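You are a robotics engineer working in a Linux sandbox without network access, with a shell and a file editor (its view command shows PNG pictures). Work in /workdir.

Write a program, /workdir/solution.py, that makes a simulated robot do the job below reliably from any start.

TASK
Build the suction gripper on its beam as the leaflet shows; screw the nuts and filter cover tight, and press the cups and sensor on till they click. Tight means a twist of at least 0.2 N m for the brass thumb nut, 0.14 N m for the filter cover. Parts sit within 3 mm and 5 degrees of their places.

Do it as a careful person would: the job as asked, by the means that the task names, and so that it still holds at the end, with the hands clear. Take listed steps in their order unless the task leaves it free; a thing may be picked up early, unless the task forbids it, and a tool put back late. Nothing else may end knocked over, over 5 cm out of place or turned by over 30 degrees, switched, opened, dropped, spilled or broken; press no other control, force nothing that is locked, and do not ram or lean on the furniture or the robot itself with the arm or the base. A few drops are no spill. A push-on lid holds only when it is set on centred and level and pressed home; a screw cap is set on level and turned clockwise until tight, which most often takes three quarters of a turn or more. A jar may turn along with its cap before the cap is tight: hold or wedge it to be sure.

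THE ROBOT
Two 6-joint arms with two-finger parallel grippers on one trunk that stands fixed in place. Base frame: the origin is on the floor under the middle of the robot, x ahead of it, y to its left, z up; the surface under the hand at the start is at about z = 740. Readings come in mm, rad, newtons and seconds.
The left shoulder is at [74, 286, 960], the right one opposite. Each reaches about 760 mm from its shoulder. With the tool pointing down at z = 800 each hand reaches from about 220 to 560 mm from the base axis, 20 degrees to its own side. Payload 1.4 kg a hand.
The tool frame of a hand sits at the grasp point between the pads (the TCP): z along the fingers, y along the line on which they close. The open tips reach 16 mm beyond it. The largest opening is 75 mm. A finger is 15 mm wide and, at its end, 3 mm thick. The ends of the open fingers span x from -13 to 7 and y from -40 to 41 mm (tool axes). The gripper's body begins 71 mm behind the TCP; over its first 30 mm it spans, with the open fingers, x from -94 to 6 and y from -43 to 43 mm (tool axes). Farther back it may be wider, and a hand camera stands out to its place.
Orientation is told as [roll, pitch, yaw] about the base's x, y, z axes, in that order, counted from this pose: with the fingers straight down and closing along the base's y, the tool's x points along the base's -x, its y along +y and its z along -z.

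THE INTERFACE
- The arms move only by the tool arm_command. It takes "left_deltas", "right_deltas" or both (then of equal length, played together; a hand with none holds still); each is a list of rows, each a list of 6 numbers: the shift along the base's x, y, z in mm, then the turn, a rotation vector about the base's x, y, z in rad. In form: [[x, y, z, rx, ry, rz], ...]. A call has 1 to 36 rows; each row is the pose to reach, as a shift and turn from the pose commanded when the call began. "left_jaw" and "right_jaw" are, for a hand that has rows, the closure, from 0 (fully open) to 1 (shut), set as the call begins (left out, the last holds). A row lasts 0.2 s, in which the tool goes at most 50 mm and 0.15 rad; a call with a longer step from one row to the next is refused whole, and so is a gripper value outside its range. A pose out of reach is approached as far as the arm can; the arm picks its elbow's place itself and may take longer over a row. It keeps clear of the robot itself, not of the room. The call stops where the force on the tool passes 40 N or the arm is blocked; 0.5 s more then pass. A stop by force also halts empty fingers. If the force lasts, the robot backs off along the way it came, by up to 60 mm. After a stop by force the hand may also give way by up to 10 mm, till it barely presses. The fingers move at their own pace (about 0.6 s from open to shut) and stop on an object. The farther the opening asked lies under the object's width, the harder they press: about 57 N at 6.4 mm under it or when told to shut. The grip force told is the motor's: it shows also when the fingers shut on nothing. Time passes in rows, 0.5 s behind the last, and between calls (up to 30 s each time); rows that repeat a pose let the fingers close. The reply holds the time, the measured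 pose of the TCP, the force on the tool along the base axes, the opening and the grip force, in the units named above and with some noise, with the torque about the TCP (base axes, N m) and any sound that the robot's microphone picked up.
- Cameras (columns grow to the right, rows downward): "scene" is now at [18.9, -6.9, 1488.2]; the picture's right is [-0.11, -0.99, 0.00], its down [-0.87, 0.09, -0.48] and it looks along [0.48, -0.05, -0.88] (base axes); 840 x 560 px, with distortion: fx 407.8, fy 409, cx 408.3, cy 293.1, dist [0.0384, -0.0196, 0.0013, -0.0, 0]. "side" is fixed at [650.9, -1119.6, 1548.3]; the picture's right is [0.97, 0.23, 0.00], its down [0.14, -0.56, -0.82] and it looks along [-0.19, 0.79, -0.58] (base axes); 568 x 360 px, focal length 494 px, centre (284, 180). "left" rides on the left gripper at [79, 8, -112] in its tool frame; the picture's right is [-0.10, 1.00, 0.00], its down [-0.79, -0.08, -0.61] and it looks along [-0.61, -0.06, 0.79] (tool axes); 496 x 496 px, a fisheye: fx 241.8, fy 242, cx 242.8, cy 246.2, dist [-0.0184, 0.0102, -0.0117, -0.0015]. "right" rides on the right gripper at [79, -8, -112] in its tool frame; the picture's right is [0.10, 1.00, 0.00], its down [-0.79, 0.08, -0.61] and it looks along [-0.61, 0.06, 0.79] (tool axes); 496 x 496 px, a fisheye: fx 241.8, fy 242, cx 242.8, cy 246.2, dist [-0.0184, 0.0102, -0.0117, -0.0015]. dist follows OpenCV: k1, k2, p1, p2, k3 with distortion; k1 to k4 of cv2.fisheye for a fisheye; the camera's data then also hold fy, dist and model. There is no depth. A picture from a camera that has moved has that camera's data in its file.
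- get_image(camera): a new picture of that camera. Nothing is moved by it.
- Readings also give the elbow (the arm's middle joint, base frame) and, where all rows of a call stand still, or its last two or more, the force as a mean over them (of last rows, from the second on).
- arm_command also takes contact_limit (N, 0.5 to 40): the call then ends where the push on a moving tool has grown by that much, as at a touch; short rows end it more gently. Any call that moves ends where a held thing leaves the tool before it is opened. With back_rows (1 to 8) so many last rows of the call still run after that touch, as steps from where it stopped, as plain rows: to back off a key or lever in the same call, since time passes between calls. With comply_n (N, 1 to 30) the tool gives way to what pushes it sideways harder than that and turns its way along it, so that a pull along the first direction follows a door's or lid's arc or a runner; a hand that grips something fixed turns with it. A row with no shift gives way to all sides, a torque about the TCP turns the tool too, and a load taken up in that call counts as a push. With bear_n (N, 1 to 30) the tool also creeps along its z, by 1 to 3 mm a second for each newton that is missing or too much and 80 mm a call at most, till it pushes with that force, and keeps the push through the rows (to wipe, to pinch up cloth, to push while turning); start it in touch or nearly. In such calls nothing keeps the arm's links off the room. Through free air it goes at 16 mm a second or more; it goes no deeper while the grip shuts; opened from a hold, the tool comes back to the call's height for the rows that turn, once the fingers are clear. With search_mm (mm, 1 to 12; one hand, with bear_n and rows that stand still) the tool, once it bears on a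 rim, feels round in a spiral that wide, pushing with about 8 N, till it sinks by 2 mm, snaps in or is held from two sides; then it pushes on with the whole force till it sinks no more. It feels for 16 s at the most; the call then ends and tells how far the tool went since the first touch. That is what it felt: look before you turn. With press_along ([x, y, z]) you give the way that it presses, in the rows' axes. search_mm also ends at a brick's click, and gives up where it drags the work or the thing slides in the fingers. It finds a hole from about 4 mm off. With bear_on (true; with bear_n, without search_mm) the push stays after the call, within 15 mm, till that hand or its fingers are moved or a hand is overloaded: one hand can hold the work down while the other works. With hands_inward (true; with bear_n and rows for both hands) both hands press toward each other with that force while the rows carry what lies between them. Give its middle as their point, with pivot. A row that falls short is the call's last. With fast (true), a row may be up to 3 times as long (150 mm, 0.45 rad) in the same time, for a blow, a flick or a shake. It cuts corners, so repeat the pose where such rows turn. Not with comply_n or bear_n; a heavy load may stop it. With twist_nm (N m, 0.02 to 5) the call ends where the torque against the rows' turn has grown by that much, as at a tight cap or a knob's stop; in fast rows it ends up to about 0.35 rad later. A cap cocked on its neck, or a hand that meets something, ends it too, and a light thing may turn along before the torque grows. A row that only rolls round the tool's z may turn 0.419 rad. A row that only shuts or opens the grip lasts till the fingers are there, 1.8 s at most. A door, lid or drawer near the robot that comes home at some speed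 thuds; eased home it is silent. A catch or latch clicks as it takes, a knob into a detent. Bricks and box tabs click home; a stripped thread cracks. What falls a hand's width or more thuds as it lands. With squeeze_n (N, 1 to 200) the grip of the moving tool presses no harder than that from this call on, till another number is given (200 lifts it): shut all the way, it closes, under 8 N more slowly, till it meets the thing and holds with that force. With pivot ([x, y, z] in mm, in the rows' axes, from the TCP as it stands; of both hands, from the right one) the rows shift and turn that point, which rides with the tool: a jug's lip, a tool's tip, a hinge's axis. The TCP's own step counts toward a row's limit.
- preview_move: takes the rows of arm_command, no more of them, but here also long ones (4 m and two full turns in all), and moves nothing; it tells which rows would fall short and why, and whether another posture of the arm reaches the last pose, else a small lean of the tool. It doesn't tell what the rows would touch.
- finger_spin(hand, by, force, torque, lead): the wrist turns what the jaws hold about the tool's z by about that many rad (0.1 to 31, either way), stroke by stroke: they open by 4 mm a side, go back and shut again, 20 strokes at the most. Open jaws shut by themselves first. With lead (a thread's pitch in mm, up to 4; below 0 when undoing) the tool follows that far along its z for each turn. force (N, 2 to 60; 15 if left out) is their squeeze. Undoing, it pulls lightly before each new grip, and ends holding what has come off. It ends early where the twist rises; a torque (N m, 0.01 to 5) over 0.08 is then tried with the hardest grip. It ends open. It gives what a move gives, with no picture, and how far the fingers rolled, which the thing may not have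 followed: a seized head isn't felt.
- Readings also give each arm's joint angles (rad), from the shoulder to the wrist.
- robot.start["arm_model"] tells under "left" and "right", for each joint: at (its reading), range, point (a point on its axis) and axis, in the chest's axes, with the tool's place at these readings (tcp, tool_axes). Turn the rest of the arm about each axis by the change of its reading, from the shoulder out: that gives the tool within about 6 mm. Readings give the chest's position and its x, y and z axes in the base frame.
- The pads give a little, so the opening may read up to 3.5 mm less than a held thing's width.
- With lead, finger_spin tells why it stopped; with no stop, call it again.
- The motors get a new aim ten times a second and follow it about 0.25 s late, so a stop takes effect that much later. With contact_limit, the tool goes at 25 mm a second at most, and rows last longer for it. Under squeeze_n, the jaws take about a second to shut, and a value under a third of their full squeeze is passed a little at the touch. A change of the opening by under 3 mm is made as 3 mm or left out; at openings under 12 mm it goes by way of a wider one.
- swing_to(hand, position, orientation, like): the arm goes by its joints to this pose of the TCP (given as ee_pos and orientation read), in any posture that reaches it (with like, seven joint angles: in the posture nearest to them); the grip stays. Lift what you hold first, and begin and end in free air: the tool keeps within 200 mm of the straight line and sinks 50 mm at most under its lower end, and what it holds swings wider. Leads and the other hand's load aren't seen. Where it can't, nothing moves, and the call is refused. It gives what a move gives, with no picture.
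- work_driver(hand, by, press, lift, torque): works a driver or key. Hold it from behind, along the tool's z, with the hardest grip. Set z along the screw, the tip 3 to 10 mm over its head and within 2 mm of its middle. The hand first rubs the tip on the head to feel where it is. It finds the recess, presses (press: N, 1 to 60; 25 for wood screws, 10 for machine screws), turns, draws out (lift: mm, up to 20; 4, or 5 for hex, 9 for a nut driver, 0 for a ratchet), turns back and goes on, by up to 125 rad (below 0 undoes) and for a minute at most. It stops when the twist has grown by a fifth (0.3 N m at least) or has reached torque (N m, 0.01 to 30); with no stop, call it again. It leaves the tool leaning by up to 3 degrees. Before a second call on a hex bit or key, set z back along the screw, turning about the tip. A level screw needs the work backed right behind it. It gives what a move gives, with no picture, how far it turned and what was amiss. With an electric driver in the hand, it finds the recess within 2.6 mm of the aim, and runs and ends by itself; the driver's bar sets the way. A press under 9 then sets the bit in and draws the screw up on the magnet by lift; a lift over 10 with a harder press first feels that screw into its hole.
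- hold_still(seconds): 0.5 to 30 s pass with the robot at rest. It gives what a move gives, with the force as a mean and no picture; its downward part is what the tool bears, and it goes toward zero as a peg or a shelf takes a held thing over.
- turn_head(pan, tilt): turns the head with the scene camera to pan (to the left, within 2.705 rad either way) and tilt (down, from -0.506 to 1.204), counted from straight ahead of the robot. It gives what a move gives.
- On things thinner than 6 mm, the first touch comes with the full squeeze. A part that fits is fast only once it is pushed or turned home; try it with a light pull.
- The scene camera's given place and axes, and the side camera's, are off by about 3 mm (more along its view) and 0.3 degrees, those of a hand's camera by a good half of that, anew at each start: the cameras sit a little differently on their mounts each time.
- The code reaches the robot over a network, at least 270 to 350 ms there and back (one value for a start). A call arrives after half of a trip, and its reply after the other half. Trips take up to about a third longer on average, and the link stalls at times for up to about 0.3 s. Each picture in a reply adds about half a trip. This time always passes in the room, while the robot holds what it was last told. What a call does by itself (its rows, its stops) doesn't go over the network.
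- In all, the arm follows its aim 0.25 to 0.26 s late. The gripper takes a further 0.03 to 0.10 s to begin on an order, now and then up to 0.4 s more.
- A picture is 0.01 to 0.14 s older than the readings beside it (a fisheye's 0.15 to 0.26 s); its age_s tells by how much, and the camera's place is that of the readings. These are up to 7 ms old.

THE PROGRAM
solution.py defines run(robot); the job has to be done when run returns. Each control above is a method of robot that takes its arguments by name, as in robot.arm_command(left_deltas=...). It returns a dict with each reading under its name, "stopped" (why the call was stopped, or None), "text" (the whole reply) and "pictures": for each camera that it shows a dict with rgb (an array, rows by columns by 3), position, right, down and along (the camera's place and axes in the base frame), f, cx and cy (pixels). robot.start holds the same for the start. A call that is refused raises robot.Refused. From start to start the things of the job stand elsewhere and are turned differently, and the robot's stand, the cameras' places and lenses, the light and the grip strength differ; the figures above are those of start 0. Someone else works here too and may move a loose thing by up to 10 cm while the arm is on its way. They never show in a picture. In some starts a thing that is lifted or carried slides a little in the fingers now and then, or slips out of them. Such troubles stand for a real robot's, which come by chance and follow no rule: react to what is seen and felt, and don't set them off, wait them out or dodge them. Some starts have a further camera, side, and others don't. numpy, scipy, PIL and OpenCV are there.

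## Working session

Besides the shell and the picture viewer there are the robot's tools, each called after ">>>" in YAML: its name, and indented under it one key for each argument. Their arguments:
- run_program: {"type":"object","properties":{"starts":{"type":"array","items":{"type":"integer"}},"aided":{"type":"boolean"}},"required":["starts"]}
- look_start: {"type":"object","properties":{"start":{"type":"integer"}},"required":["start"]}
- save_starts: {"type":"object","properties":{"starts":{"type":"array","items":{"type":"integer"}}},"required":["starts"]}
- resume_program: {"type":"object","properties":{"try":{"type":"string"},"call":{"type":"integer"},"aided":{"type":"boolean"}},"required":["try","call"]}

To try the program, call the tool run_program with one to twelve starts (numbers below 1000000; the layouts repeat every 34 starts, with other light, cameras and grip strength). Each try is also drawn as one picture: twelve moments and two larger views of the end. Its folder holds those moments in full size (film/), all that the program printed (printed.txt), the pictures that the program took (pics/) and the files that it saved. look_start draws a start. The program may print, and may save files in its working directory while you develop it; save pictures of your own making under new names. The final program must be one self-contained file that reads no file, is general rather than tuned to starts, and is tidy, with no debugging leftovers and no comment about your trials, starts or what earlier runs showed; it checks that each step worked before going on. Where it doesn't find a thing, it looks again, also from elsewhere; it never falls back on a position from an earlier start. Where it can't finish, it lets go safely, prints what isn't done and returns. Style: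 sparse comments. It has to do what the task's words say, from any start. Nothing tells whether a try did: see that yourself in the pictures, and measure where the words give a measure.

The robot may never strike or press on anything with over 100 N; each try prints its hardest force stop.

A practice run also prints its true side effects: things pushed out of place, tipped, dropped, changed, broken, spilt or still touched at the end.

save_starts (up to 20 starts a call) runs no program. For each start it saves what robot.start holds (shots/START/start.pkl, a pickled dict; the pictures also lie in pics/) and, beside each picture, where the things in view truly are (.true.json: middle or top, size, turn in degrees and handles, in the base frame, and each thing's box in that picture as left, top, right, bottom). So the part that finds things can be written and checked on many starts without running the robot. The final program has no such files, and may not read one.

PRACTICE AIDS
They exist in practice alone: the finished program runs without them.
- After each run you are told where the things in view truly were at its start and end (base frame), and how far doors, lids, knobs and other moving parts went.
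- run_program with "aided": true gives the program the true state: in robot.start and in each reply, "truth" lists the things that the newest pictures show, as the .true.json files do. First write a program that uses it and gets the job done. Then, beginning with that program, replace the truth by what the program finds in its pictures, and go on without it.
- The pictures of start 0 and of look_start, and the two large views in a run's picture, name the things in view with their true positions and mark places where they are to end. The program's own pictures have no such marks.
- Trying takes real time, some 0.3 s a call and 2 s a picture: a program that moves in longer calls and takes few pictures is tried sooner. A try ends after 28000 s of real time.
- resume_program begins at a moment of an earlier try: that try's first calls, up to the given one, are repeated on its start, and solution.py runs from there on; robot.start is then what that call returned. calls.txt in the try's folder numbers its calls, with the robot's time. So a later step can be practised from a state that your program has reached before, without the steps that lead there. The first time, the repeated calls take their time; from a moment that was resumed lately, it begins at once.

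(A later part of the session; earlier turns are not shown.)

```bash
cd /workdir; sed -n 400,770p src/60_job.py
```

```text
        arm.settle(goal(2), (3, 3, 1, 0.05), GRIP, 3)
        arm.send(arm.dip_commands(apply(arm.tool, GRIP), 3))
        note('put', apply(arm.tool @ self.hold, part.shape.hull)[:, 2].min(), arm.force)
        self.release(arm, move.hold.opening)
        R = part.T[:3, :3]
        if part.kind in ROUND and abs(R[2, 2]) < 0.7:
            R = rz(bearing(R[:, 2])) @ ry(rad(84 if part.kind == "cup" else 90))
        else:
            k = abs(R[2]).argmax()
            axis = np.cross(R[:, k] * np.sign(R[2, k]), UP)
            R = expm(unit(axis) * np.arcsin(norm(axis))) @ R
        swing = 0.6 * (R - part.T[:3, :3]) @ part.shape.centre
        part = self.world.resting(part.kind, R, (part.centre + swing)[:2])
        part.doubt = 3.0
        self.world.loose.append(part)
        self.rise(arm, 40)
        self.refit(arm, self.look(arm), part)
        part.doubt, part.inspected = 2.5, not part.upright

    def goal(self, move, height, offset=(0, 0)):
        """The tool's pose that has the held part over its seat, offset along and across the heading."""
        seat, grip = move.seat, inv(self.hold)
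        if seat.kind in ROUND:
            S = pose(rz(move.end_heading - yaw_of(grip)), seat.p)
        else:
            S = min((seat.T @ pose(rz(turn)) for turn in (0, np.pi)), key=lambda S: abs(wrap(yaw_of(S @ grip) - move.end_heading)))
        return shifted(S @ grip, rz(move.end_heading) @ [*offset, height])

    @property
    def foot(self):
        return apply(self.active.tool, self.hold[:3, 3])

    def standing(self, move):
        """The held part's foot from its seat: along the heading, across it and up."""
        return (self.foot - move.seat.p) @ rz(move.end_heading)

    def tap(self, move, offset):
        """Lowers a cup on its pin by the shoulder alone. Returns where it came down, or None if it went on."""
        arm, top = move.hold.arm, FEEL["cup"].rise - 0.4
        slant = arm.slant(self.foot)
        for _ in range(4):
            hover = self.goal(move, top + 4, offset + 4 * slant)
            if abs(heading_and_lean(hover)[1] - move.end_lean) > rad(11):
                raise Moved("the cup has turned in the fingers")
            arm.settle(hover, (0.45, 0.18, 2.0, 0.035), self.hold[:3, 3], 4, slant)
            self.sight(arm, move.seat)
            *over, height = self.standing(move)
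            tried = over - slant * (height - top)
            if (abs(tried - offset) < (0.65, 0.27)).all():
                break
        note('hover', offset, tried, self.standing(move), np.degrees(self.held.T[:3, 2] @ rz(move.end_heading))[:2], true_of(self.held))
        for depth, limit in ((height - top + 5.5, 4.3), (5.0, 5.6)):
            arm.send(arm.dip_commands(self.foot, depth))
            self.sight(arm, move.seat)
            stand, ray = self.standing(move), (self.foot - (arm.tool @ arm.mount)[:3, 3]) @ rz(move.end_heading)
            level = stand[2] - stand[0] * ray[2] / ray[0]      # errors of range cancel in this
            note('TAP', offset, tried, stand, level, np.degrees(self.held.T[:3, 2] @ rz(move.end_heading))[:2], true_of(self.held))
            if level < limit and norm(stand[:2]) < 3:
                return None
            if level > 6.8 and stand[2] < top + 1.2:
                break
        if abs(stand[2] - top) < 2.5 and (level > 6.5 or abs(stand[0]) > 2):
            self.touch(arm, top - stand[2])
            tried = tried + (self.standing(move) - stand)[:2]
            note('touched', tried)
        self.lift_off(move)
        return tried

    def lift_off(self, move):
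        arm = move.hold.arm
        for _ in range(3):
            short = FEEL[move.seat.kind].rise + 3 - self.standing(move)[2]
            if short > 1:
                arm.send(arm.dip_commands(self.foot, -short))
        arm.relax()

    def twirl(self, move, offset):
        """Works the held part onto its pin. Returns where it came down, or None if it went on."""
        arm, kind, feel = move.hold.arm, move.seat.kind, FEEL[move.seat.kind]

        def sunk(height):
            self.sight(arm)
            stand, tilt = self.standing(move), tilt_of(self.held.T)
            note('twirl', kind, stand, np.degrees(tilt), arm.force @ rz(move.end_heading), arm.opening, true_of(self.held))
            return stand[2] < height and norm(stand[:2]) < 3.2 and tilt < 0.12

        if abs(heading_and_lean(self.goal(move, 0))[1] - move.end_lean) > rad(14):
            raise Moved(f"the {kind} has turned in the fingers")
        arm.glide(self.goal(move, feel.rise + 3.2, offset), speed=40)
        for again in (True, False):
            arm.settle(self.goal(move, feel.rise + 1.8, offset), (0.4, 0.35, 0.8, 0.02), self.hold[:3, 3], 5)
            if again:
                self.sight(arm)
        note('hover', offset, self.standing(move), np.degrees(self.held.T[:3, 2] @ rz(move.end_heading))[:2], true_of(self.held))
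        arm.twirl(self.goal(move, feel.rise, offset), self.foot, 2.3, feel.force, feel.angles)
        note('read', self.standing(move))
        entered = sunk(feel.rise - feel.drop)
        if entered and kind in ("cross arm", "filter", "sensor"):
            for height, force in ((9, 4), (0, 4), (0, 7), (0, 12))[kind != "cross arm":]:
                if force < 10 or self.standing(move)[2] > LOOSE_HEIGHT[kind]:
                    arm.push(self.goal(move, height), self.foot, force)
                note('push', self.standing(move), arm.force @ rz(move.end_heading))
            entered = sunk(LOOSE_HEIGHT[kind] + 1)
        if entered:
            return None
        self.rise(arm, max(feel.rise + 4 - self.standing(move)[2], 4))
        return offset - [0.4, 0]

    def insert(self, move):
        """Feels the held part onto its pin and lets it go there."""
        arm, seat, kind = move.hold.arm, move.seat, move.seat.kind
        seat.T, snaps, clear = seat.home, arm.snaps, 29 if kind == "cover" else FEEL[kind].rise
        self.approach(arm, seat.p, move.end_heading, move.end_lean)
        self.travel(arm, self.goal(move, clear + 14))
        self.check_base(self.sight(arm, seat), seat)
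        if kind in ("cover", "cup"):
            arm.glide(self.goal(move, clear + 4.5, (0.8, 0)), speed=40)
            self.sight(arm, seat)
        if kind == "cover":
            arm.settle(self.goal(move, clear + 3), (0.8, 0.8, 1.5, 0.02), self.hold[:3, 3])
        bias = self.bias.setdefault((arm.name, kind), np.array([1.3 * (kind != "cup"), 0]))
        search = Search(bias, (0.9, 0.35), (1.0, 0.45)) if kind == "cup" else Search(bias, (1.6, 0.8), (1.4, 1.4))
        for _ in range(14 if kind == "cup" else 10):
            offset = search.aim()
            missed = self.tap(move, offset) if kind == "cup" else self.twirl(move, offset)
            if missed is None:
                break
            search.miss(missed)
        else:
            raise Trouble(f"the {kind} does not find its pin")
        bias += 0.3 * (offset - bias)
        clicked = kind == "sensor" and (arm.snaps > snaps or arm.snap_down(self.foot))
        self.release(arm, self.handle.width + 12)
        seat.T, seat.filled = raised(seat.home, {"nut": 6, "cover": 6, "cup": 1.5, "sensor": 1.5 * (not clicked)}.get(kind, 0)), True
        self.rise(arm, 32)
        height = self.measure(arm, seat)
        if height is None or height > LOOSE_HEIGHT[kind] or tilt_of(seat.T) > (0.06 if kind == "cross arm" else 0.2):
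            self.examine(seat)
        if clicked or kind in ("cross arm", "filter"):
            seat.T, seat.fast = seat.home, True

    def check_base(self, view, seat):
        """Makes sure that what a nut or the cover is to hold down is still there."""
        for base in self.world.fitted if seat.kind in TIGHT else ():
            if norm(base.p[:2] - seat.p[:2]) < 5:
                fit = view.fit([base], self.world.around(base) + [self.held], [1, 1, 1, 0.01, 0.01, 0.03], (4, 3, 2))
                note('  base', base.kind, fit.score, int(fit.count), deg(fit.x))
                if fit.score < 0.2 and fit.count > 40:
                    base.fast = False
                    self.examine(base)
                    base.T, base.fast = base.home, True
                    raise Moved(f"the {base.kind} was in doubt")

    def examine(self, seat):
        """Looks at a doubtful part from all sides, and counts it loose or lost unless it sits on its seat."""
        views, others, tried = self.inspect(seat.p), self.world.around(seat), []
        for height in (0, 4, 8, FEEL[seat.kind].rise):
            part = Part(seat.kind, raised(seat.home, height))
            spread = [1.0, 1.0, 2.0, 0.05, 0.05, 1e-4 if seat.kind in ROUND else 0.04]
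            locate(views, part, others, spread, (5, 3, 2))
            tried.append((locate(views, part, others, spread, (3, 2)), part))
        score, part = max(tried, key=lambda t: t[0])
        off = gap(seat.home, part.T)
        note('examine', seat.kind, score, deg(off))
        if score > 0.35 and off[2] < LOOSE_HEIGHT[seat.kind] and norm(off[:2]) < 2.5 and tilt_of(part.T) < 0.22 and seat.tries < 4:
            seat.T = part.T
            return
        seat.filled, seat.tries, seat.T, self.last_seen = False, 0, seat.home, seat.p
        if score > 0.35:
            part.inspected = True
            self.world.loose.append(part)
        else:
            self.look_closer(views)
        raise Trouble(f"the {seat.kind} does not sit on its seat")

    def screw(self, seat):
        handle = HANDLES[seat.kind][0]
        opening, home = handle.width + 13, seat.home[:3, 3]
        arm, lean, first, last = Planner(self.world, self.arms).sweep(seat, opening)
        sweep, middle, feed = first - last, (first + last) / 2, (1.0 if seat.kind == "nut" else 1.6) / (2 * np.pi)
        note('screw', seat.kind, arm.name, np.degrees([lean, first, last]))

        def at(heading):
            return grasp_pose(home + UP * (height + handle.point[2]), heading, lean)

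        def turn(to, opening, wait, force=0.0, **options):
            heading = middle + wrap(yaw_of(arm.tool) - middle)
            reply = arm.stroke(at(heading), home, to - heading, opening, wait, force, **options)
            return reply["stopped"], wrap(yaw_of(arm.tool) - middle) + middle - heading

        def measured():
            arm.grip(opening, 3)
            found = self.measure(arm, seat)
            if found is None:
                self.rise(arm, 35)
                self.examine(seat)
            return np.clip(seat.p[2] - home[2], 0, 9)

        height, budget = np.clip(seat.p[2] - home[2], 0, 9), 12 * 2 * np.pi
        self.approach(arm, home, middle, lean)
        self.travel(arm, raised(at(first), 35), opening)
        height = measured()
        arm.glide(at(first), speed=50)
        arm.settle(at(first), point=GRIP)
        unseen = 0.0
        while budget > 0:
            stopped, angle = turn(last, 0, 5, 3 * (height > 4.5), squeeze_n=20, twist_nm=0.15)
            note('stroke', np.degrees(angle), (apply(arm.tool, GRIP) - home) @ rz(middle), arm.force, arm.twist_about(home), arm.opening, height)
            budget, unseen, height = budget - sweep, unseen - angle, max(height + feed * angle, 0)
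            if stopped or unseen > (2.5 if height > 4.5 else 7):
                arm.relax()
                height, unseen = measured(), 0.0
            if stopped and height > 2.5:
                turn(middle, opening, 1)
                turn(first, 0, 5, squeeze_n=20)
            elif stopped:
                turn(min(middle + rad(25), first), opening, 1)
                arm.settle(at(yaw_of(arm.tool)), (0.7, 0.7, 1, 0.03), GRIP)
                seat.fast = self.tighten(arm, home, 1.5 * TIGHT[seat.kind] + 0.13 + 0.15 * np.sin(abs(lean)))
                arm.relax()
                if seat.fast:
                    break
            turn(first, opening, 3)
        arm.grip(opening, 3)
        self.rise(arm, 32)
        height = self.measure(arm, seat)
        seat.fast = seat.fast and height is not None and height < 2.5
        if not seat.fast:
            self.examine(seat)
            raise Trouble(f"the {seat.kind} is not tight")
        seat.T = seat.home

    @staticmethod
    def tighten(arm, centre, torque):
        """Turns in small steps with the hardest grip. Returns whether the torque was reached."""
        arm.grip(0, 6, squeeze_n=200)
        start, twists = arm.tool, [0]
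        for angle in rad(np.arange(4, 49, 4)):
            reply = arm.send(arm.commands_for([turned(start, -angle, centre)])[0] * 4)
            twists.append(arm.twist_about(centre))
            note('  tighten', np.degrees([angle, yaw_of(arm.tool) - yaw_of(start)]), twists[-1], arm.force, arm.opening)
            if reply["stopped"] or np.mean(twists[-2:]) > torque or twists[-1] > torque + 0.1:
                return not reply["stopped"]
        return False

    def press(self, seat):
        """Presses a part home with the shut fingers."""
        top = seat.shape.hull[:, 2].max()
        arm, heading, lean = Planner(self.world, self.arms).stance(seat.home[:3, 3] + UP * top, seat)
        note('press', seat.kind, arm.name, np.degrees([heading, lean]))
        ahead, seat.tries = (1, -1, 3, 0)[seat.tries % 4], seat.tries + 1

        def above(height):
            point = np.r_[seat.home[:2, 3], seat.p[2] + top + height] + rz(heading)[:, 0] * ahead
            return grasp_pose(point, heading, lean, TIP)

        self.approach(arm, seat.p, heading, lean)
        self.travel(arm, above(18))
        arm.grip(0, 4, squeeze_n=10)
        self.look(arm)
        arm.glide(above(3), speed=40)
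        arm.settle(above(2), (0.8, 0.6, 1, 0.03), TIP)
        note('above', (apply(arm.tool, TIP) - seat.home[:3, 3]) @ rz(heading), seat.p[2] - seat.home[2, 3])
        arm.send(arm.dip_commands(apply(arm.tool, TIP), 6))
        note('touch', (apply(arm.tool, TIP) - seat.home[:3, 3]) @ rz(heading))
        seat.fast = arm.snap_down(apply(arm.tool, TIP))
        self.rise(arm, 20)
        arm.grip(50, 3)
        seat.T = seat.home
        height = self.measure(arm, seat)
        note('pressed', seat.fast, height, true_of(seat))
        if not seat.fast or height is None:
            seat.fast = False
            self.examine(seat)
            raise Trouble(f"the {seat.kind} did not click")
        seat.T = seat.home

    # ---- the whole

    def step(self, kind):
        """Does the next thing toward fitting all parts of a kind."""
        for part in [part for part in self.world.loose if part.centre[2] > TABLE + BEAM_TOP]:
            move = Planner(self.world, self.arms).clearing(part)
            if move.part is not None:
                return self.carry_out(move)
        for seat in self.world.fitted:
            if not seat.fast and seat.kind in TIGHT:
                return self.screw(seat)
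            if not seat.fast and seat.kind in ("cup", "sensor"):
                return self.press(seat)
        self.find_missing(kind)
        parts = [part for part in self.world.loose if part.kind == kind]
        if not parts:
            raise Trouble(f"no {kind} was found")
        move = Planner(self.world, self.arms).next_move(kind)
        if move.part is None:
            self.lose(parts[0])
        return self.carry_out(move)

    def carry_out(self, move):
        note('=====', describe(move))
        self.pick(move)
        return self.put(move) if move.seat is None else self.insert(move)

    def recover(self):
        """Lifts the hand clear and sets down what it still holds."""
        arm = self.active
        arm.unsettle(0.08)
        arm.relax()
        height, ahead = np.clip(900 - arm.tool[2, 3], 2, 30), 20 * (arm.tool[0, 3] < PLATFORM[0] + 60)
        try:
            self.rise(arm, height, ahead=ahead)
        except Trouble:
            self.last_seen, self.held = arm.tool[:3, 3], None
            arm.grip(min(arm.opening + 12, 75))
            self.rise(arm, height, ahead=ahead)
        if self.held:
            self.sight(arm)
            move = Planner(self.world, self.arms).unloading(arm, self.held, self.handle)
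            if move.part is None:
                raise Trouble(f"no place for the {self.held.kind}")
            note('===== unload', describe(move))
            self.put(move)

    def build(self):
        self.begin()
        steps, setbacks, shaken = Counter(), Counter(), False
        while shaken or not all(seat.fast for seat in self.world.seats):
            kind = next((seat.kind for seat in self.world.seats if not seat.fast), "sensor")
            steps[kind], self.attempt = steps[kind] + 1, None
            checkpoint(self, shaken)
            if steps[kind] > 50 + 12 * NEEDED[kind] or setbacks[kind] > 12 + 2 * NEEDED[kind]:
                raise Trouble(f"the {kind} takes too many tries")
            try:
                if shaken:
                    self.recover()
                else:
                    self.step(kind)
                shaken = False
            except (Trouble, self.robot.Refused) as trouble:
                note('TROUBLE', repr(trouble))
                setbacks[kind], shaken = setbacks[kind] + 1, True
                if self.attempt and not isinstance(trouble, Moved):
                    self.attempt[0].failures.append(self.attempt[1])

    def withdraw(self):
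        """Lets go of anything held, low over the table, and takes the hands away."""
        for _ in range(3):
            try:
                if self.held:
                    self.recover()
                for arm in list(self.unparked):
                    self.park(arm)
                return
            except (Trouble, self.robot.Refused):
                continue


def run(robot):
    robot = tap(robot)
    job = Job(robot)
    job = restored(job)
    try:
        job.build()
    except (Trouble, robot.Refused) as trouble:
        print("Stopped:", trouble)
    job.withdraw()
    left = [seat.kind for seat in job.world.seats if not seat.fast] if job.world else list(NEEDED)
    print("Not done: " + ", ".join(left) if left else "The suction gripper is built.")
```

```bash
cd /workdir; cat src/50_plan.py; cat src/20_models.py
```

```text
# ---------------------------------------------------------------- planning

GRIP = (1.0, 0, 8)              # tool axes: the middle of a hold
TIP = (6.0, 0, 15.5)            # where the shut fingers press
PINCH = (2.0, 0, 14.5)          # and a hold with their very ends
LEAN_STEP = rad(5)
LEANS, HEADINGS = np.arange(-7, 14) * LEAN_STEP, rad(np.arange(-180, 180, 7.5))
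RELAY = 3.0                     # cost of setting a part down and taking it up again

# A handle closes along one of the part's axes, or on something round where the axis is None.
Handle = namedtuple("Handle", "point axis width cost lift reach roll", defaults=(0, 0, GRIP, 0))
HANDLES = {
    "cross arm": [Handle((0, y, 22), 0, 22, cost) for y, cost in ((0, 0), (-28, 2), (28, 2), (-56, 6), (56, 6))]
    + [Handle((0, y, 35), None, 10.6, 7) for y in (-NIPPLE_Y, NIPPLE_Y)],
    "nut": [Handle((0, 0, 13), None, 25.5), Handle((0, 0, 13), None, 25.5, 2, 4.5), Handle((0, 0, 7), 2, 13.9, 5)],
    "cup": [Handle((0, 0, 13), None, 22.8), Handle((0, 0, 13), None, 22.8, 2, 5.5), Handle((0, 0, 11.5), 2, 23, 5)],
    "filter": [Handle((0, 0, 16), None, 16), Handle((0, 0, 16), None, 16, 2, 5.5), Handle((0, 0, 11), 2, 22, 4)],
    "cover": [Handle((0, 0, 24), None, 29.6), Handle((0, 0, 17.7), 2, 35.4, 4)],
    "sensor": [Handle((0, 0, 20), 1, 33.8), Handle((0, 0, 20), 0, 18, 0.5), Handle((0, 0, 15), 2, 29.8, 3)],
}
ROLLS = (0, 15, -15, 30, -30, 45, -45)
HANDLES["nut"] += [Handle((0, 0, 13), None, 25.5, 6 + abs(a) / 15, 0.5, PINCH, rad(a)) for a in ROLLS]
HANDLES["cup"] += [Handle((0, 0, 13), None, 22.8, 6 + abs(a) / 15, lift, PINCH, rad(a)) for a in ROLLS for lift in (2, 6.5)]
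Hold = namedtuple("Hold", "arm handle opening point headings costs")
Move = namedtuple("Move", "cost part hold heading lean seat spot end_heading end_lean", defaults=(None,) * 8)
NO_MOVE = Move(np.inf)


def cheapest(moves):
    return min(moves, key=lambda move: move.cost, default=NO_MOVE)


def lowest_index(costs):
    return np.unravel_index(costs.argmin(), costs.shape)


def grasp_pose(point, heading, lean, reach=GRIP, roll=0.0):
    return tool_pose(point, heading, lean, roll) @ pose(None, np.negative(reach))


def heading_and_lean(T):
    along = T[:3, 2] @ rz(yaw_of(T))
    return yaw_of(T), np.arctan2(along[0], -along[2])


@functools.lru_cache(None)
def hand_cloud(hand, opening, closed=None):
    """Points on the fingers, open and closed, on the gripper's body, the camera and the wrist, in tool axes."""
    z = np.arange(16, -72, -3.0)
    back, front, thick = (np.interp(-z, -FINGER[:, 0], FINGER[:, k]) for k in (1, 2, 3))
    faces = [0 * z + opening / 2, thick + opening / 2] + ([0 * z + closed / 2] if closed else [])
    fingers = [np.c_[x, s * y, z] for s in (-1, 1) for x in (back, front) for y in faces]
    tips = corners((-0.5, 2, 4.5), (-opening / 2 - 1, opening / 2 + 1), [16])
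    across = np.linspace(-44, 44, 15)
    body = [corners(np.linspace(-94, 13, 16), across, [-69]), corners((-94, 13), across, (-76, -84, -92, -100)),
            corners(np.linspace(-82, 1, 8), (-44, 44), (-84, -100))]
    camera = apply(nominal_mount(SIDE[hand]), corners((-12, -4, 4, 12), (-12, -4, 4, 12), (-22, -10, 2)))
    wrist = WRIST + 58 * unit(corners(*[(-3, -1, 1, 3)] * 3))
    return np.vstack(fingers + [tips] + body + [camera, wrist]).astype(np.float32)


class Relief:
    """Height map of the table, widened by several margins."""

    MARGINS = (0, 2.5, 5, 7.5, 10)

    def __init__(self, world, without=(), ghosts=()):
        heights, bodies = world.ground(), world.bodies(*without, *world.leaflet) + list(ghosts)
        for body in bodies:
            draw(heights, body)
        self.levels, self.wall = [cv2.dilate(heights, disc(margin)) for margin in self.MARGINS], world.wall
        self.roofs = [body for body in bodies if isinstance(body, Seat) and body.kind == "cross arm"]

    def overhang(self, part):
        """The cost of lifting a part from beside or under the cross arms."""
        X = apply(part.T, part.shape.edges(UP)[0])
        X = X[X[:, 2] < TABLE + BEAM_TOP + 5]
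        X[:, 2] = TABLE + BEAM_TOP + 5
        room = min([roof.shape.distance(apply(inv(roof.T), X)).min(initial=99) for roof in self.roofs] + [99])
        return np.inf if room < 1 and part.centre[2] < TABLE + BEAM_TOP else 0.1 * max(8 - room, 0)**2

    @staticmethod
    def place(poses, cloud):
        poses = poses.astype(np.float32)
        return cloud @ poses[:, :3, :3].transpose(0, 2, 1) + poses[:, None, :3, 3]

    def clearance(self, poses, cloud):
        """Room round the cloud at each pose; room under it counts for more than room beside it."""
        X = self.place(poses, cloud)
        (i, j), z = cells(X), X[..., 2]
        room, near = np.full(z.shape, 12.0), z - self.levels[-1][i, j] < 5
        i, j, z = i[near], j[near], z[near]
        room[near] = np.min([np.hypot(max(margin - CELL / 2, 0), 2.5 * np.maximum(z - heights[i, j], 0))
                             for margin, heights in zip(self.MARGINS, self.levels)], 0)
        return np.minimum(room.min(1), 0.5 * (self.wall - X[..., 1].max(1)))

    def headroom(self, poses, cloud):
        X = self.place(poses, cloud)
        return (X[..., 2] - cv2.dilate(self.levels[-1], disc(10))[cells(X)]).min(1)


def lean_cost(lean):
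    return ((lean - rad(18)) / rad(28))**2


def rate(arm, relief, point, headings, gaps, reach=GRIP, fine=False, roll=0.0):
    """How awkward it is to have the hand at a point, for each heading and lean; fine work wants a well bent elbow."""
    T = np.tile(np.eye(4), (len(headings), len(LEANS), 1, 1))
    leaning = np.array([tool_pose(0, 0, lean, roll)[:3, :3] for lean in LEANS])
    T[..., :3, :3] = np.array([rz(h) for h in headings])[:, None] @ leaning
    T[..., :3, 3] = point - T[..., :3, :3] @ reach
    slack = np.minimum(arm.slack(T), arm.slack(raised(T, 30)) + 0.06)
    room = np.zeros(slack.shape)
    room[slack > 0.12] = relief.clearance(T[slack > 0.12], hand_cloud(arm.name, *map(round, gaps)))
    turn = wrap(headings - bearing(point - shoulder(arm.name)))[:, None]
    costs = lean_cost(LEANS) + (turn / rad(75))**2 + 20 * np.maximum(0.45 - slack, 0)**2 + 0.14 * np.maximum(7.5 - room, 0)**2
    costs = costs + 12 * np.maximum((1.1 if fine else 0.95) - inverse(arm.name, T)[..., 2], 0)**2
    for spot, heading, lean in arm.failures:
        if norm(spot[:2] - point[:2]) < 25:
            costs = costs + 4 * np.exp(-(wrap(headings - heading)[:, None] / rad(35))**2 - ((LEANS - lean) / rad(20))**2)
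    return np.where(room > 1.5, costs, np.inf)


def closings(part, handle):
    """Where the fingers take a handle, and the headings at which they close level on it."""
    point, axis = apply(part.T, handle.point), part.T[:3, 2]
    point[2] = max(point[2], apply(part.T, part.shape.hull)[:, 2].min() + 12.5) + handle.lift
    if handle.axis is None:
        return point, HEADINGS if abs(axis[2]) > 0.97 else bearing(axis) + np.array([0, np.pi])
    across = part.T[:3, handle.axis]
    return point, bearing(across) + np.array([-0.5, 0.5] if abs(across[2]) < 0.25 else []) * np.pi


def tippings(part, heading, roll=0.0):
    """Ways to set down a part held at this heading: lean steps to make, the tip that leaves it at rest, and the cost."""
    ahead, aside, up = part.T[:3, 2] @ rz(heading)
    if roll:
        return [(-steps, 0.0, 0.5 * (steps - abs(roll) / rad(25))**2) for steps in range(4)]
    if part.upright or abs(aside) > 0.3:
        return [(0, 0.0, 0.0)]
    ways = []
    for rest in (0, np.pi / 2, -np.pi / 2, np.pi):
        tip = wrap(np.arctan2(ahead, up) - rest)
        for steps in range(-len(LEANS) + 1, len(LEANS)):
            short = abs(tip - steps * LEAN_STEP)
            if short < rad(19) and abs(steps) <= abs(tip) / LEAN_STEP + 0.5:
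                ways.append((steps, tip, (short / rad(14))**2))
    return ways


def stepped(costs, steps):
    """Costs over the leans, read so many steps further on."""
    k = np.arange(len(LEANS)) + steps
    return np.where((k >= 0) & (k < len(LEANS)), costs[..., k % len(LEANS)], np.inf)


class Planner:
    """Chooses hands, holds and places for the things as they stand now."""

    def __init__(self, world, arms):
        self.world, self.arms, self.relief, self.placings = world, arms, Relief(world), {}

    def holds(self, part, relief):
        found, best, overhang = [], np.inf, relief.overhang(part)
        for handle, (spare, extra) in itertools.product(HANDLES[part.kind], ((16, 0), (9, 1.5))):
            point, headings = closings(part, handle)
            extra += handle.cost + overhang
            standing = len(headings) > 2
            if len(headings) == 0 or extra == np.inf or (best < extra + 1 if standing else handle.reach == PINCH):
                continue
            trailing = (part.centre - point)[:2] @ [np.cos(headings), np.sin(headings)] < -15
            for arm in self.arms:
                gaps = handle.width + spare, handle.width - 2
                costs = rate(arm, relief, point, headings, gaps, handle.reach, roll=handle.roll) + extra
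                costs[np.ix_(trailing, LEANS > rad(31))] = np.inf
                if np.isfinite(costs.min()):
                    found.append(Hold(arm, handle, handle.width + spare, point, headings, costs))
                    best = min(best, costs.min())
        return found

    def effort(self, part, relief):
        """The cost of the easiest hold on a part."""
        return min([hold.costs.min() for hold in self.holds(part, relief)] + [np.inf])

    def placing(self, seat, arm, handle, turn):
        """Headings and costs for holding a part at its seat, with room to turn it to and fro."""
        key = seat, arm, handle, turn
        if key not in self.placings:
            point, headings = closings(Part(seat.kind, seat.home @ pose(rz(turn))), handle)
            costs = sum(rate(arm, self.relief, point, headings + swing, [handle.width + 12], fine=True) for swing in (-0.22, 0.22))
            self.placings[key] = headings, costs + 3.0 * (LEANS < 0)
        return self.placings[key]

    def ease(self, seat):
        handles = [handle for handle in HANDLES[seat.kind] if handle.cost < 3]
        return min(self.placing(seat, arm, handle, 0)[1].min() + handle.cost for arm in self.arms for handle in handles)

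    def direct(self, part, holds, seat):
        """The best way to carry a part to its seat in one hold."""
        moves = []
        for hold in [hold for hold in holds if part.upright and hold.handle.reach == GRIP]:
            if part.kind in ROUND:
                headings, costs = self.placing(seat, hold.arm, hold.handle, 0)
                total = hold.costs.min(0) + costs.min(0)
                k = total.argmin()
                moves.append(Move(total[k], part, hold, hold.headings[hold.costs[:, k].argmin()], LEANS[k],
                                  seat, None, headings[costs[:, k].argmin()], LEANS[k]))
            for turn in (0, np.pi) if hold.handle.axis is not None and hold.handle.cost < 3 else ():
                headings, costs = self.placing(seat, hold.arm, hold.handle, turn)
                i, k = lowest_index(hold.costs + costs)
                moves.append(Move(hold.costs[i, k] + costs[i, k], part, hold, hold.headings[i], LEANS[k],
                                  seat, None, headings[i], LEANS[k]))
        return cheapest(moves)

    def ghosts(self, kind, bars=None):
        """What will stand on the beam, or on some of its cross arms, by the last part of a kind."""
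        order = list(NEEDED)
        return [seat for seat in self.world.seats if not seat.filled and order.index(seat.kind) <= order.index(kind)
                and (bars is None or any(abs(seat.p[1] - bar.p[1]) < 20 for bar in bars))]

    def spots(self, without):
        """Free places on the table, and a map of the room round each cell."""
        taken = np.zeros(GRID.shape[:2], np.float32)
        for body in self.world.bodies(without) + self.ghosts("sensor"):
            draw(taken, body)
        room = cv2.distanceTransform(((taken == 0) & self.world.top).astype(np.uint8), cv2.DIST_L2, 5) * CELL
        reach = np.array([norm(GRID - shoulder(hand)[:2], axis=-1) for hand in SIDE])
        merit = np.where((room > 27) & (reach.min(0) < 620), np.minimum(room, 50) - 0.04 * abs(reach - 470).mean(0), -99)
        found = []
        while merit.max() > -99 and len(found) < 22:
            found.append(GRID[lowest_index(-merit)])
            merit[norm(GRID - found[-1], axis=-1) < 50] = -99
        return found, room

    def onward(self, part, relief, seats):
        """What it will cost to bring a part to one of the seats from where it would then rest."""
        holds, ease = self.holds(part, relief), min([*map(self.ease, seats), 50])
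        relays = 2 + 2 * round(tilt_of(part.T) / (np.pi / 2))
        costs = [hold.costs.min() + relays * RELAY + ease for hold in holds] + [np.inf]
        if part.upright:
            return min(costs + [self.direct(part, holds, seat).cost for seat in seats])
        for hold in holds:
            for heading, row in zip(hold.headings, hold.costs) if len(hold.headings) == 2 else ():
                costs += [(row + stepped(lean_cost(LEANS), steps)).min() + cost + RELAY + ease
                          for steps, tip, cost in tippings(part, heading)
                          if (ry(-tip) @ rz(-heading) @ part.T[:3, 2])[2] > 0.9]
        return min(costs)

    def puts(self, part, holds, spots):
        """Ways to set a part down elsewhere: the move, the part at rest there, and a key for its like."""
        relief, headings, tables = Relief(self.world, [part]), HEADINGS[::2], {}
        for hold in holds:
            spins = part.kind in ROUND and len(hold.headings) > 2
            for i in [None] if spins else np.argsort(hold.costs.min(1))[:2]:
                rows = hold.costs.argmin(0) if spins else np.full(len(LEANS), i)
                pick, heading = hold.costs[rows, np.arange(len(LEANS))], hold.headings[rows[0]]
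                local = pose(rz(-heading)) @ shifted(part.T, -hold.point)
                for steps, tip, extra in tippings(part, heading, hold.handle.roll):
                    if not np.isfinite((pick + stepped(0 * LEANS, steps)).min()):
                        continue
                    tipped = pose(ry(-steps * LEAN_STEP)) @ local
                    height = max(round(0.5 - apply(tipped, part.shape.hull)[:, 2].min() / 2) * 2 - 1, 13)
                    rest = ry(-tip) @ local[:3, :3]
                    plain = part.kind in ROUND and rest[2, 2] > 0.9
                    for n, spot in enumerate(spots):
                        key = hold.arm, n, height, hold.opening, hold.handle.reach
                        if key not in tables:
                            tables[key] = rate(hold.arm, relief, np.r_[spot, TABLE + height], headings, [hold.opening], key[-1])
                        total = pick + stepped(tables[key], steps) + extra + RELAY
                        for j in [lowest_index(total)[0]] if plain else np.flatnonzero(np.isfinite(total.min(1))):
                            k, R = total[j].argmin(), rz(headings[j])
                            move = Move(total[j, k], part, hold, hold.headings[rows[k]], LEANS[k],
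                                        None, spot, headings[j], LEANS[k] + steps * LEAN_STEP)
                            xy = spot + R[:2] @ apply(tipped, part.shape.centre)
                            yield move, R @ rest, xy, (n, plain or tuple(np.round(5 * R @ rest)[:, 1:].flat))

    def relocation(self, part, holds, seats, in_the_way=False):
        """The best way to set a part down where it is easier to take to one of the seats."""
        later, (spots, room) = Relief(self.world, [part], self.ghosts(part.kind)), self.spots(None if in_the_way else part)
        outline, ease = part.shape.edges(UP)[0], min([*map(self.ease, seats), 50])
        best, known, staying = NO_MOVE, {}, self.onward(part, later, seats)
        for move, R, xy, key in sorted(self.puts(part, holds, spots), key=lambda put: put[0].cost):
            if move.cost + ease >= best.cost:
                break
            if move.cost + ease + (RELAY + 2) * (R[2, 2] < 0.9) >= best.cost:
                continue
            if key not in known:
                there = self.world.resting(part.kind, R, xy)
                free = room[cells(apply(there.T, outline))].min()
                known[key] = min(self.onward(there, later, seats), 99) + (max(36 - free, 0) / 14)**2 if free > 10 else np.inf
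            if known[key] < min(staying, 99) - 1 or in_the_way:
                best = cheapest([best, move._replace(cost=move.cost + known[key])])
        return best

    def open_seats(self, kind):
        return [seat for seat in self.world.seats if seat.kind == kind and not seat.filled]

    def clearing(self, part):
        """The best way to get a part away from where it is."""
        return self.relocation(part, self.holds(part, Relief(self.world, [part])), self.open_seats(part.kind), True)

    def unloading(self, arm, part, handle):
        """The best way to set down a part that is in the hand."""
        heading, lean = heading_and_lean(arm.tool)
        costs = np.where(abs(LEANS - lean) == abs(LEANS - lean).min(), 0, np.inf)[None]
        hold = Hold(arm, handle, handle.width + 14, apply(arm.tool, handle.reach), np.array([heading]), costs)
        return self.relocation(part, [hold], self.open_seats(part.kind), True)

    def next_move(self, kind):
        parts, seats = [part for part in self.world.loose if part.kind == kind], self.open_seats(kind)
        holds = [self.holds(part, Relief(self.world, [part])) for part in parts]
        effort = np.array([min([hold.costs.min() for hold in ways] + [200]) for ways in holds])
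        direct = [[self.direct(part, ways, seat) for seat in seats] for part, ways in zip(parts, holds)]
        relayed = effort[:, None] + RELAY + np.minimum([self.ease(seat) for seat in seats], 200)
        costs = np.minimum([[move.cost for move in row] for row in direct], relayed + 1.5)
        due = np.array([seat.p[0] > max(other.p[0] for other in seats) - 50 for seat in seats])
        later = [self.effort(part, Relief(self.world, [part], self.ghosts(kind))) for part in parts]
        urge = np.minimum(later, effort + 20) - effort
        pairs = [(i, j) for i, j in zip(*linear_sum_assignment(costs * (1 + 0.2 * due) - np.outer(urge, due)))]
        for i, j in sorted(pairs, key=lambda p: (not due[p[1]], costs[p] - urge[p[0]])):
            move = direct[i][j]
            if move.cost > relayed[i, j] + 0.5:
                move = cheapest([move, self.relocation(parts[i], holds[i], [seats[j]])])
            if np.isfinite(move.cost):
                return self.rescue(move) or move
        neighbours = {other for part in parts for other in self.world.loose
                      if other is not part and norm(other.centre - part.centre) < other.shape.radius + 50}
        return cheapest(map(self.clearing, [*parts, *neighbours]))

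    def rescue(self, move):
        """A move for a part that this cross arm and what goes on it would shut in, or that is out of reach."""
        if move.seat is None or move.part.kind != "cross arm":
            return None
        bars, bare = self.world.bars + [move.seat], Relief(self.world, self.world.loose)
        for part in sorted(self.world.loose, key=lambda part: part.p[0]):
            if part is not move.part and part.centre[0] > self.world.beam.p[0] - 150:
                later = self.effort(part, Relief(self.world, [part], self.ghosts(part.kind, bars)))
                if later > 4 and (later > self.effort(part, Relief(self.world, [part])) + 1.5 or self.effort(part, bare) > 7):
                    clearing = self.clearing(part)
                    if clearing.cost < 40:
                        return clearing
        return None

    def stance(self, point, seat):
        """The best hand for pressing at a point, with its heading and lean."""
        relief = Relief(self.world, [seat])
        tables = [rate(arm, relief, point, HEADINGS, [0], TIP, True) + 6 * np.maximum(rad(30) - LEANS, 0) for arm in self.arms]
        n, i, k = lowest_index(np.array(tables))
        if not np.isfinite(tables[n][i, k]):
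            raise Trouble(f"no room to press the {seat.kind}")
        return self.arms[n], HEADINGS[i], LEANS[k]

    def sweep(self, seat, opening):
        """The best hand and lean for screwing a part, and the headings between which it turns."""
        relief, point, best = Relief(self.world, [seat]), apply(seat.home, HANDLES[seat.kind][0].point), (np.inf,)
        for arm in self.arms:
            costs = rate(arm, relief, point, HEADINGS, [opening]) + 3.0 * (LEANS < 0)
            for steps in range(3, 17):
                window = np.array([np.roll(costs, -n, 0) for n in range(steps + 1)])
                total = window.max(0) + window.mean(0) + 3 * (16 / steps - 1)
                i, k = lowest_index(total)
                if total[i, k] < best[0]:
                    best = total[i, k], arm, LEANS[k], HEADINGS[i] + steps * rad(7.5), HEADINGS[i]
        if not np.isfinite(best[0]):
            raise Trouble(f"no room to turn the {seat.kind}")
        return best[1:]


# ---------------------------------------------------------------- the things

BEAM_TOP = 44.0
STUDS = (-138.7, -46.2, 46.2, 138.7)
STUD_TOP = 68.5
FILTER_Y, FILTER_SEAT, FILTER_PIN, COVER_SEAT = -198.2, 54.8, 69.2, 48.5
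SENSOR_Y, SENSOR_PIN = 198.0, 53.5
BAR_FOOT, BAR_TOP = 9.4, 21.4
NIPPLE_Y, NIPPLE_FOOT, NIPPLE_TOP = 56.15, 38.5, 46.7
PLATE_TOP, LEAFLET_SLOPE = 8.0, rad(60)


def lathe(paint, profile, xy=(0, 0)):
    return [Cone(paint, xy, z0, z1, r0, r1) for (z0, r0), (z1, r1) in zip(profile, profile[1:]) if z1 > z0]


def spot(paint, z, r, xy=(0, 0)):
    return Cone(paint, xy, z - 0.05, z + 0.05, r)


def beam_shape():
    solids = [Box("alu", (-15, 15), (-220, 220), (14.4, BEAM_TOP)), Box("jig", (-26, 26), (-236.2, 236.2), (0, 5.5))]
    for s in (-1, 1):
        solids.append(Box("jig", (-19.9, 19.9), (s * 220.5, s * 232.2), (5.5, 24)))
        solids += [Box("jig", (u * 15.5, u * 25.1), (s * 80.2, s * 104.5), (5.5, 28)) for u in (-1, 1)]
        solids.append(Cone("steel", (0, SENSOR_Y + 10 * s), BEAM_TOP, SENSOR_PIN, 2.5))
    solids += [Cone("steel", (0, y), BEAM_TOP, STUD_TOP, 3) for y in STUDS] + [Box("steel", (15, 28), (-16, 16), (23, 35))]
    solids += lathe("black", [(BEAM_TOP, 14.3), (COVER_SEAT, 14.3), (COVER_SEAT, 11.1), (FILTER_SEAT, 11.1)], (0, FILTER_Y))
    return Shape(solids + [Cone("brass", (0, FILTER_Y), FILTER_SEAT, FILTER_PIN, 3.25)])


def cross_arm_shape():
    solids = [Box("blue", (-10.9, 10.9), (-69.7, 69.7), (10.3, 21.7)), spot("black", 21.7, 3.1)]
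    for s in (-1, 1):
        xy = (0, s * NIPPLE_Y)
        solids += [Box("blue", (-10.8, 10.8), (s * 15.7, s * 20.6), (0, 10.3)), Cone("steel", xy, 21.7, 24.8, 6.9),
                   Cone("steel", xy, 24.8, NIPPLE_FOOT, 5.3), Cone("brass", xy, NIPPLE_FOOT, NIPPLE_TOP, 2.85)]
    return Shape(solids)


def plate_shape(width, length, xs, ys):
    slab = Box("plate", (-width / 2, width / 2), (-length / 2, length / 2), (0, PLATE_TOP))
    return Shape([slab] + [Cone("steel", xy, PLATE_TOP, 17, 2.2) for xy in itertools.product(xs, ys)])


BEAM = beam_shape()
PIN = Shape(lathe("brass", [(0, 2.85), (6.6, 2.85), (8.2, 1.3)]))
PLATES = [plate_shape(86, 180, (-23, 23), (-69, -23, 23, 69)), plate_shape(95, 95, (-28, 28), (-28, 28)),
          plate_shape(56, 110, [0], (-31, 31))]
LEAFLET = Shape([Box("paper", (0, 300), (-211, 211), (-2, 0))])
BELLOWS = lathe("red", [(0, 7.2), (8.2, 7.2), (12.65, 10.8), (16.4, 7.45), (23, 11.4)])
SHAPES = {
    "cross arm": cross_arm_shape(),
    "nut": Shape(lathe("brass", [(0, 6.5), (5.8, 6.5), (5.8, 12.6), (13.9, 12.6)]) + [spot("black", z, 3.1) for z in (0, 13.9)]),
    "cup": Shape(BELLOWS + [spot("mouth", 0, 3.2)]),
    "filter": Shape(lathe("white", [(0, 8.0), (22, 8.0)]) + [spot("jig", z, 3.85) for z in (0, 22)]),
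    "cover": Shape(lathe("cover", [(0, 15.75), (12.75, 15.75), (12.75, 14.8), (33.4, 14.8), (35.45, 12.85)])),
    "sensor": Shape([Box("yellow", (-9, 9), (-16.9, 16.9), (0, 29.8))]
                    + [spot("lens", 30.0, 4.6, (0, y)) for y in (-7.3, 7.3)]
                    + [spot("bore", 0.0, 2.6, (0, y)) for y in (-10, 10)]),
}
IN_HAND = {**SHAPES, "cup": Shape(BELLOWS + [spot("mouth", 23, 10.6)])}    # the fingers shade a cup's mouth
NEEDED = {"cross arm": 4, "nut": 4, "cup": 8, "filter": 1, "cover": 1, "sensor": 1}
ROUND = ("nut", "cup", "filter", "cover")


class Part(Body):
    def __init__(self, kind, T):
        super().__init__(SHAPES[kind], T)
        self.kind, self.doubt, self.score, self.inspected = kind, 1.2, 1.0, False

    @property
    def flipped(self):
        return Part(self.kind, self.T @ twist(np.r_[0, 0, 0, np.pi, 0, 0], self.shape.centre))

    @property
    def upright(self):
        return tilt_of(self.T) < 0.2


def seam(view, sensor):
    """How plainly a view shows the seam of the sensor's case near its foot; below 0 where it is near the other end."""
    eye, heights = apply(inv(sensor.T), view.eye), np.arange(6.9, 23, 0.5)
    across = np.linspace(-0.8, 0.8, 24)
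    face = ([9 * np.sign(eye[0])], 16.9 * across) if abs(eye[0]) > 0.7 * abs(eye[1]) else (9 * across, [16.9 * np.sign(eye[1])])
    X = apply(sensor.T, corners(*face, heights)).reshape(len(across), -1, 3)
    X = X[view.shows(X).all(1)]
    if len(X) < 8:
        return 0.0
    shade = np.log(sample(view.image, view.project(X))[..., :2].sum(-1) + 1).mean(0)
    dips = (shade[:-8] + shade[8:]) / 2 - shade[4:-4]
    return dips[:8].max() - dips[-8:].max()


class Seat(Part):
    """The place of a part on the beam or on a cross arm; once filled, that part."""

    def __init__(self, kind, parent, p, R=None):
        self.parent, self.local = parent, pose(R, p)
        self.filled, self.fast, self.tries = False, False, 0
        super().__init__(kind, self.home)

    @property
    def home(self):
        return self.parent.T @ self.local


def seats_on(beam):
    foot = BEAM_TOP - BAR_FOOT
    bars = [Seat("cross arm", beam, (0, y, foot), rz(np.pi / 2)) for y in STUDS]
    return (bars + [Seat("nut", beam, (0, y, foot + BAR_TOP)) for y in STUDS]
            + [Seat("cup", bar, (0, y, NIPPLE_FOOT)) for y in (-NIPPLE_Y, NIPPLE_Y) for bar in bars]
            + [Seat("filter", beam, (0, FILTER_Y, FILTER_SEAT)), Seat("cover", beam, (0, FILTER_Y, COVER_SEAT)),
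               Seat("sensor", beam, (0, SENSOR_Y, BEAM_TOP))])
```

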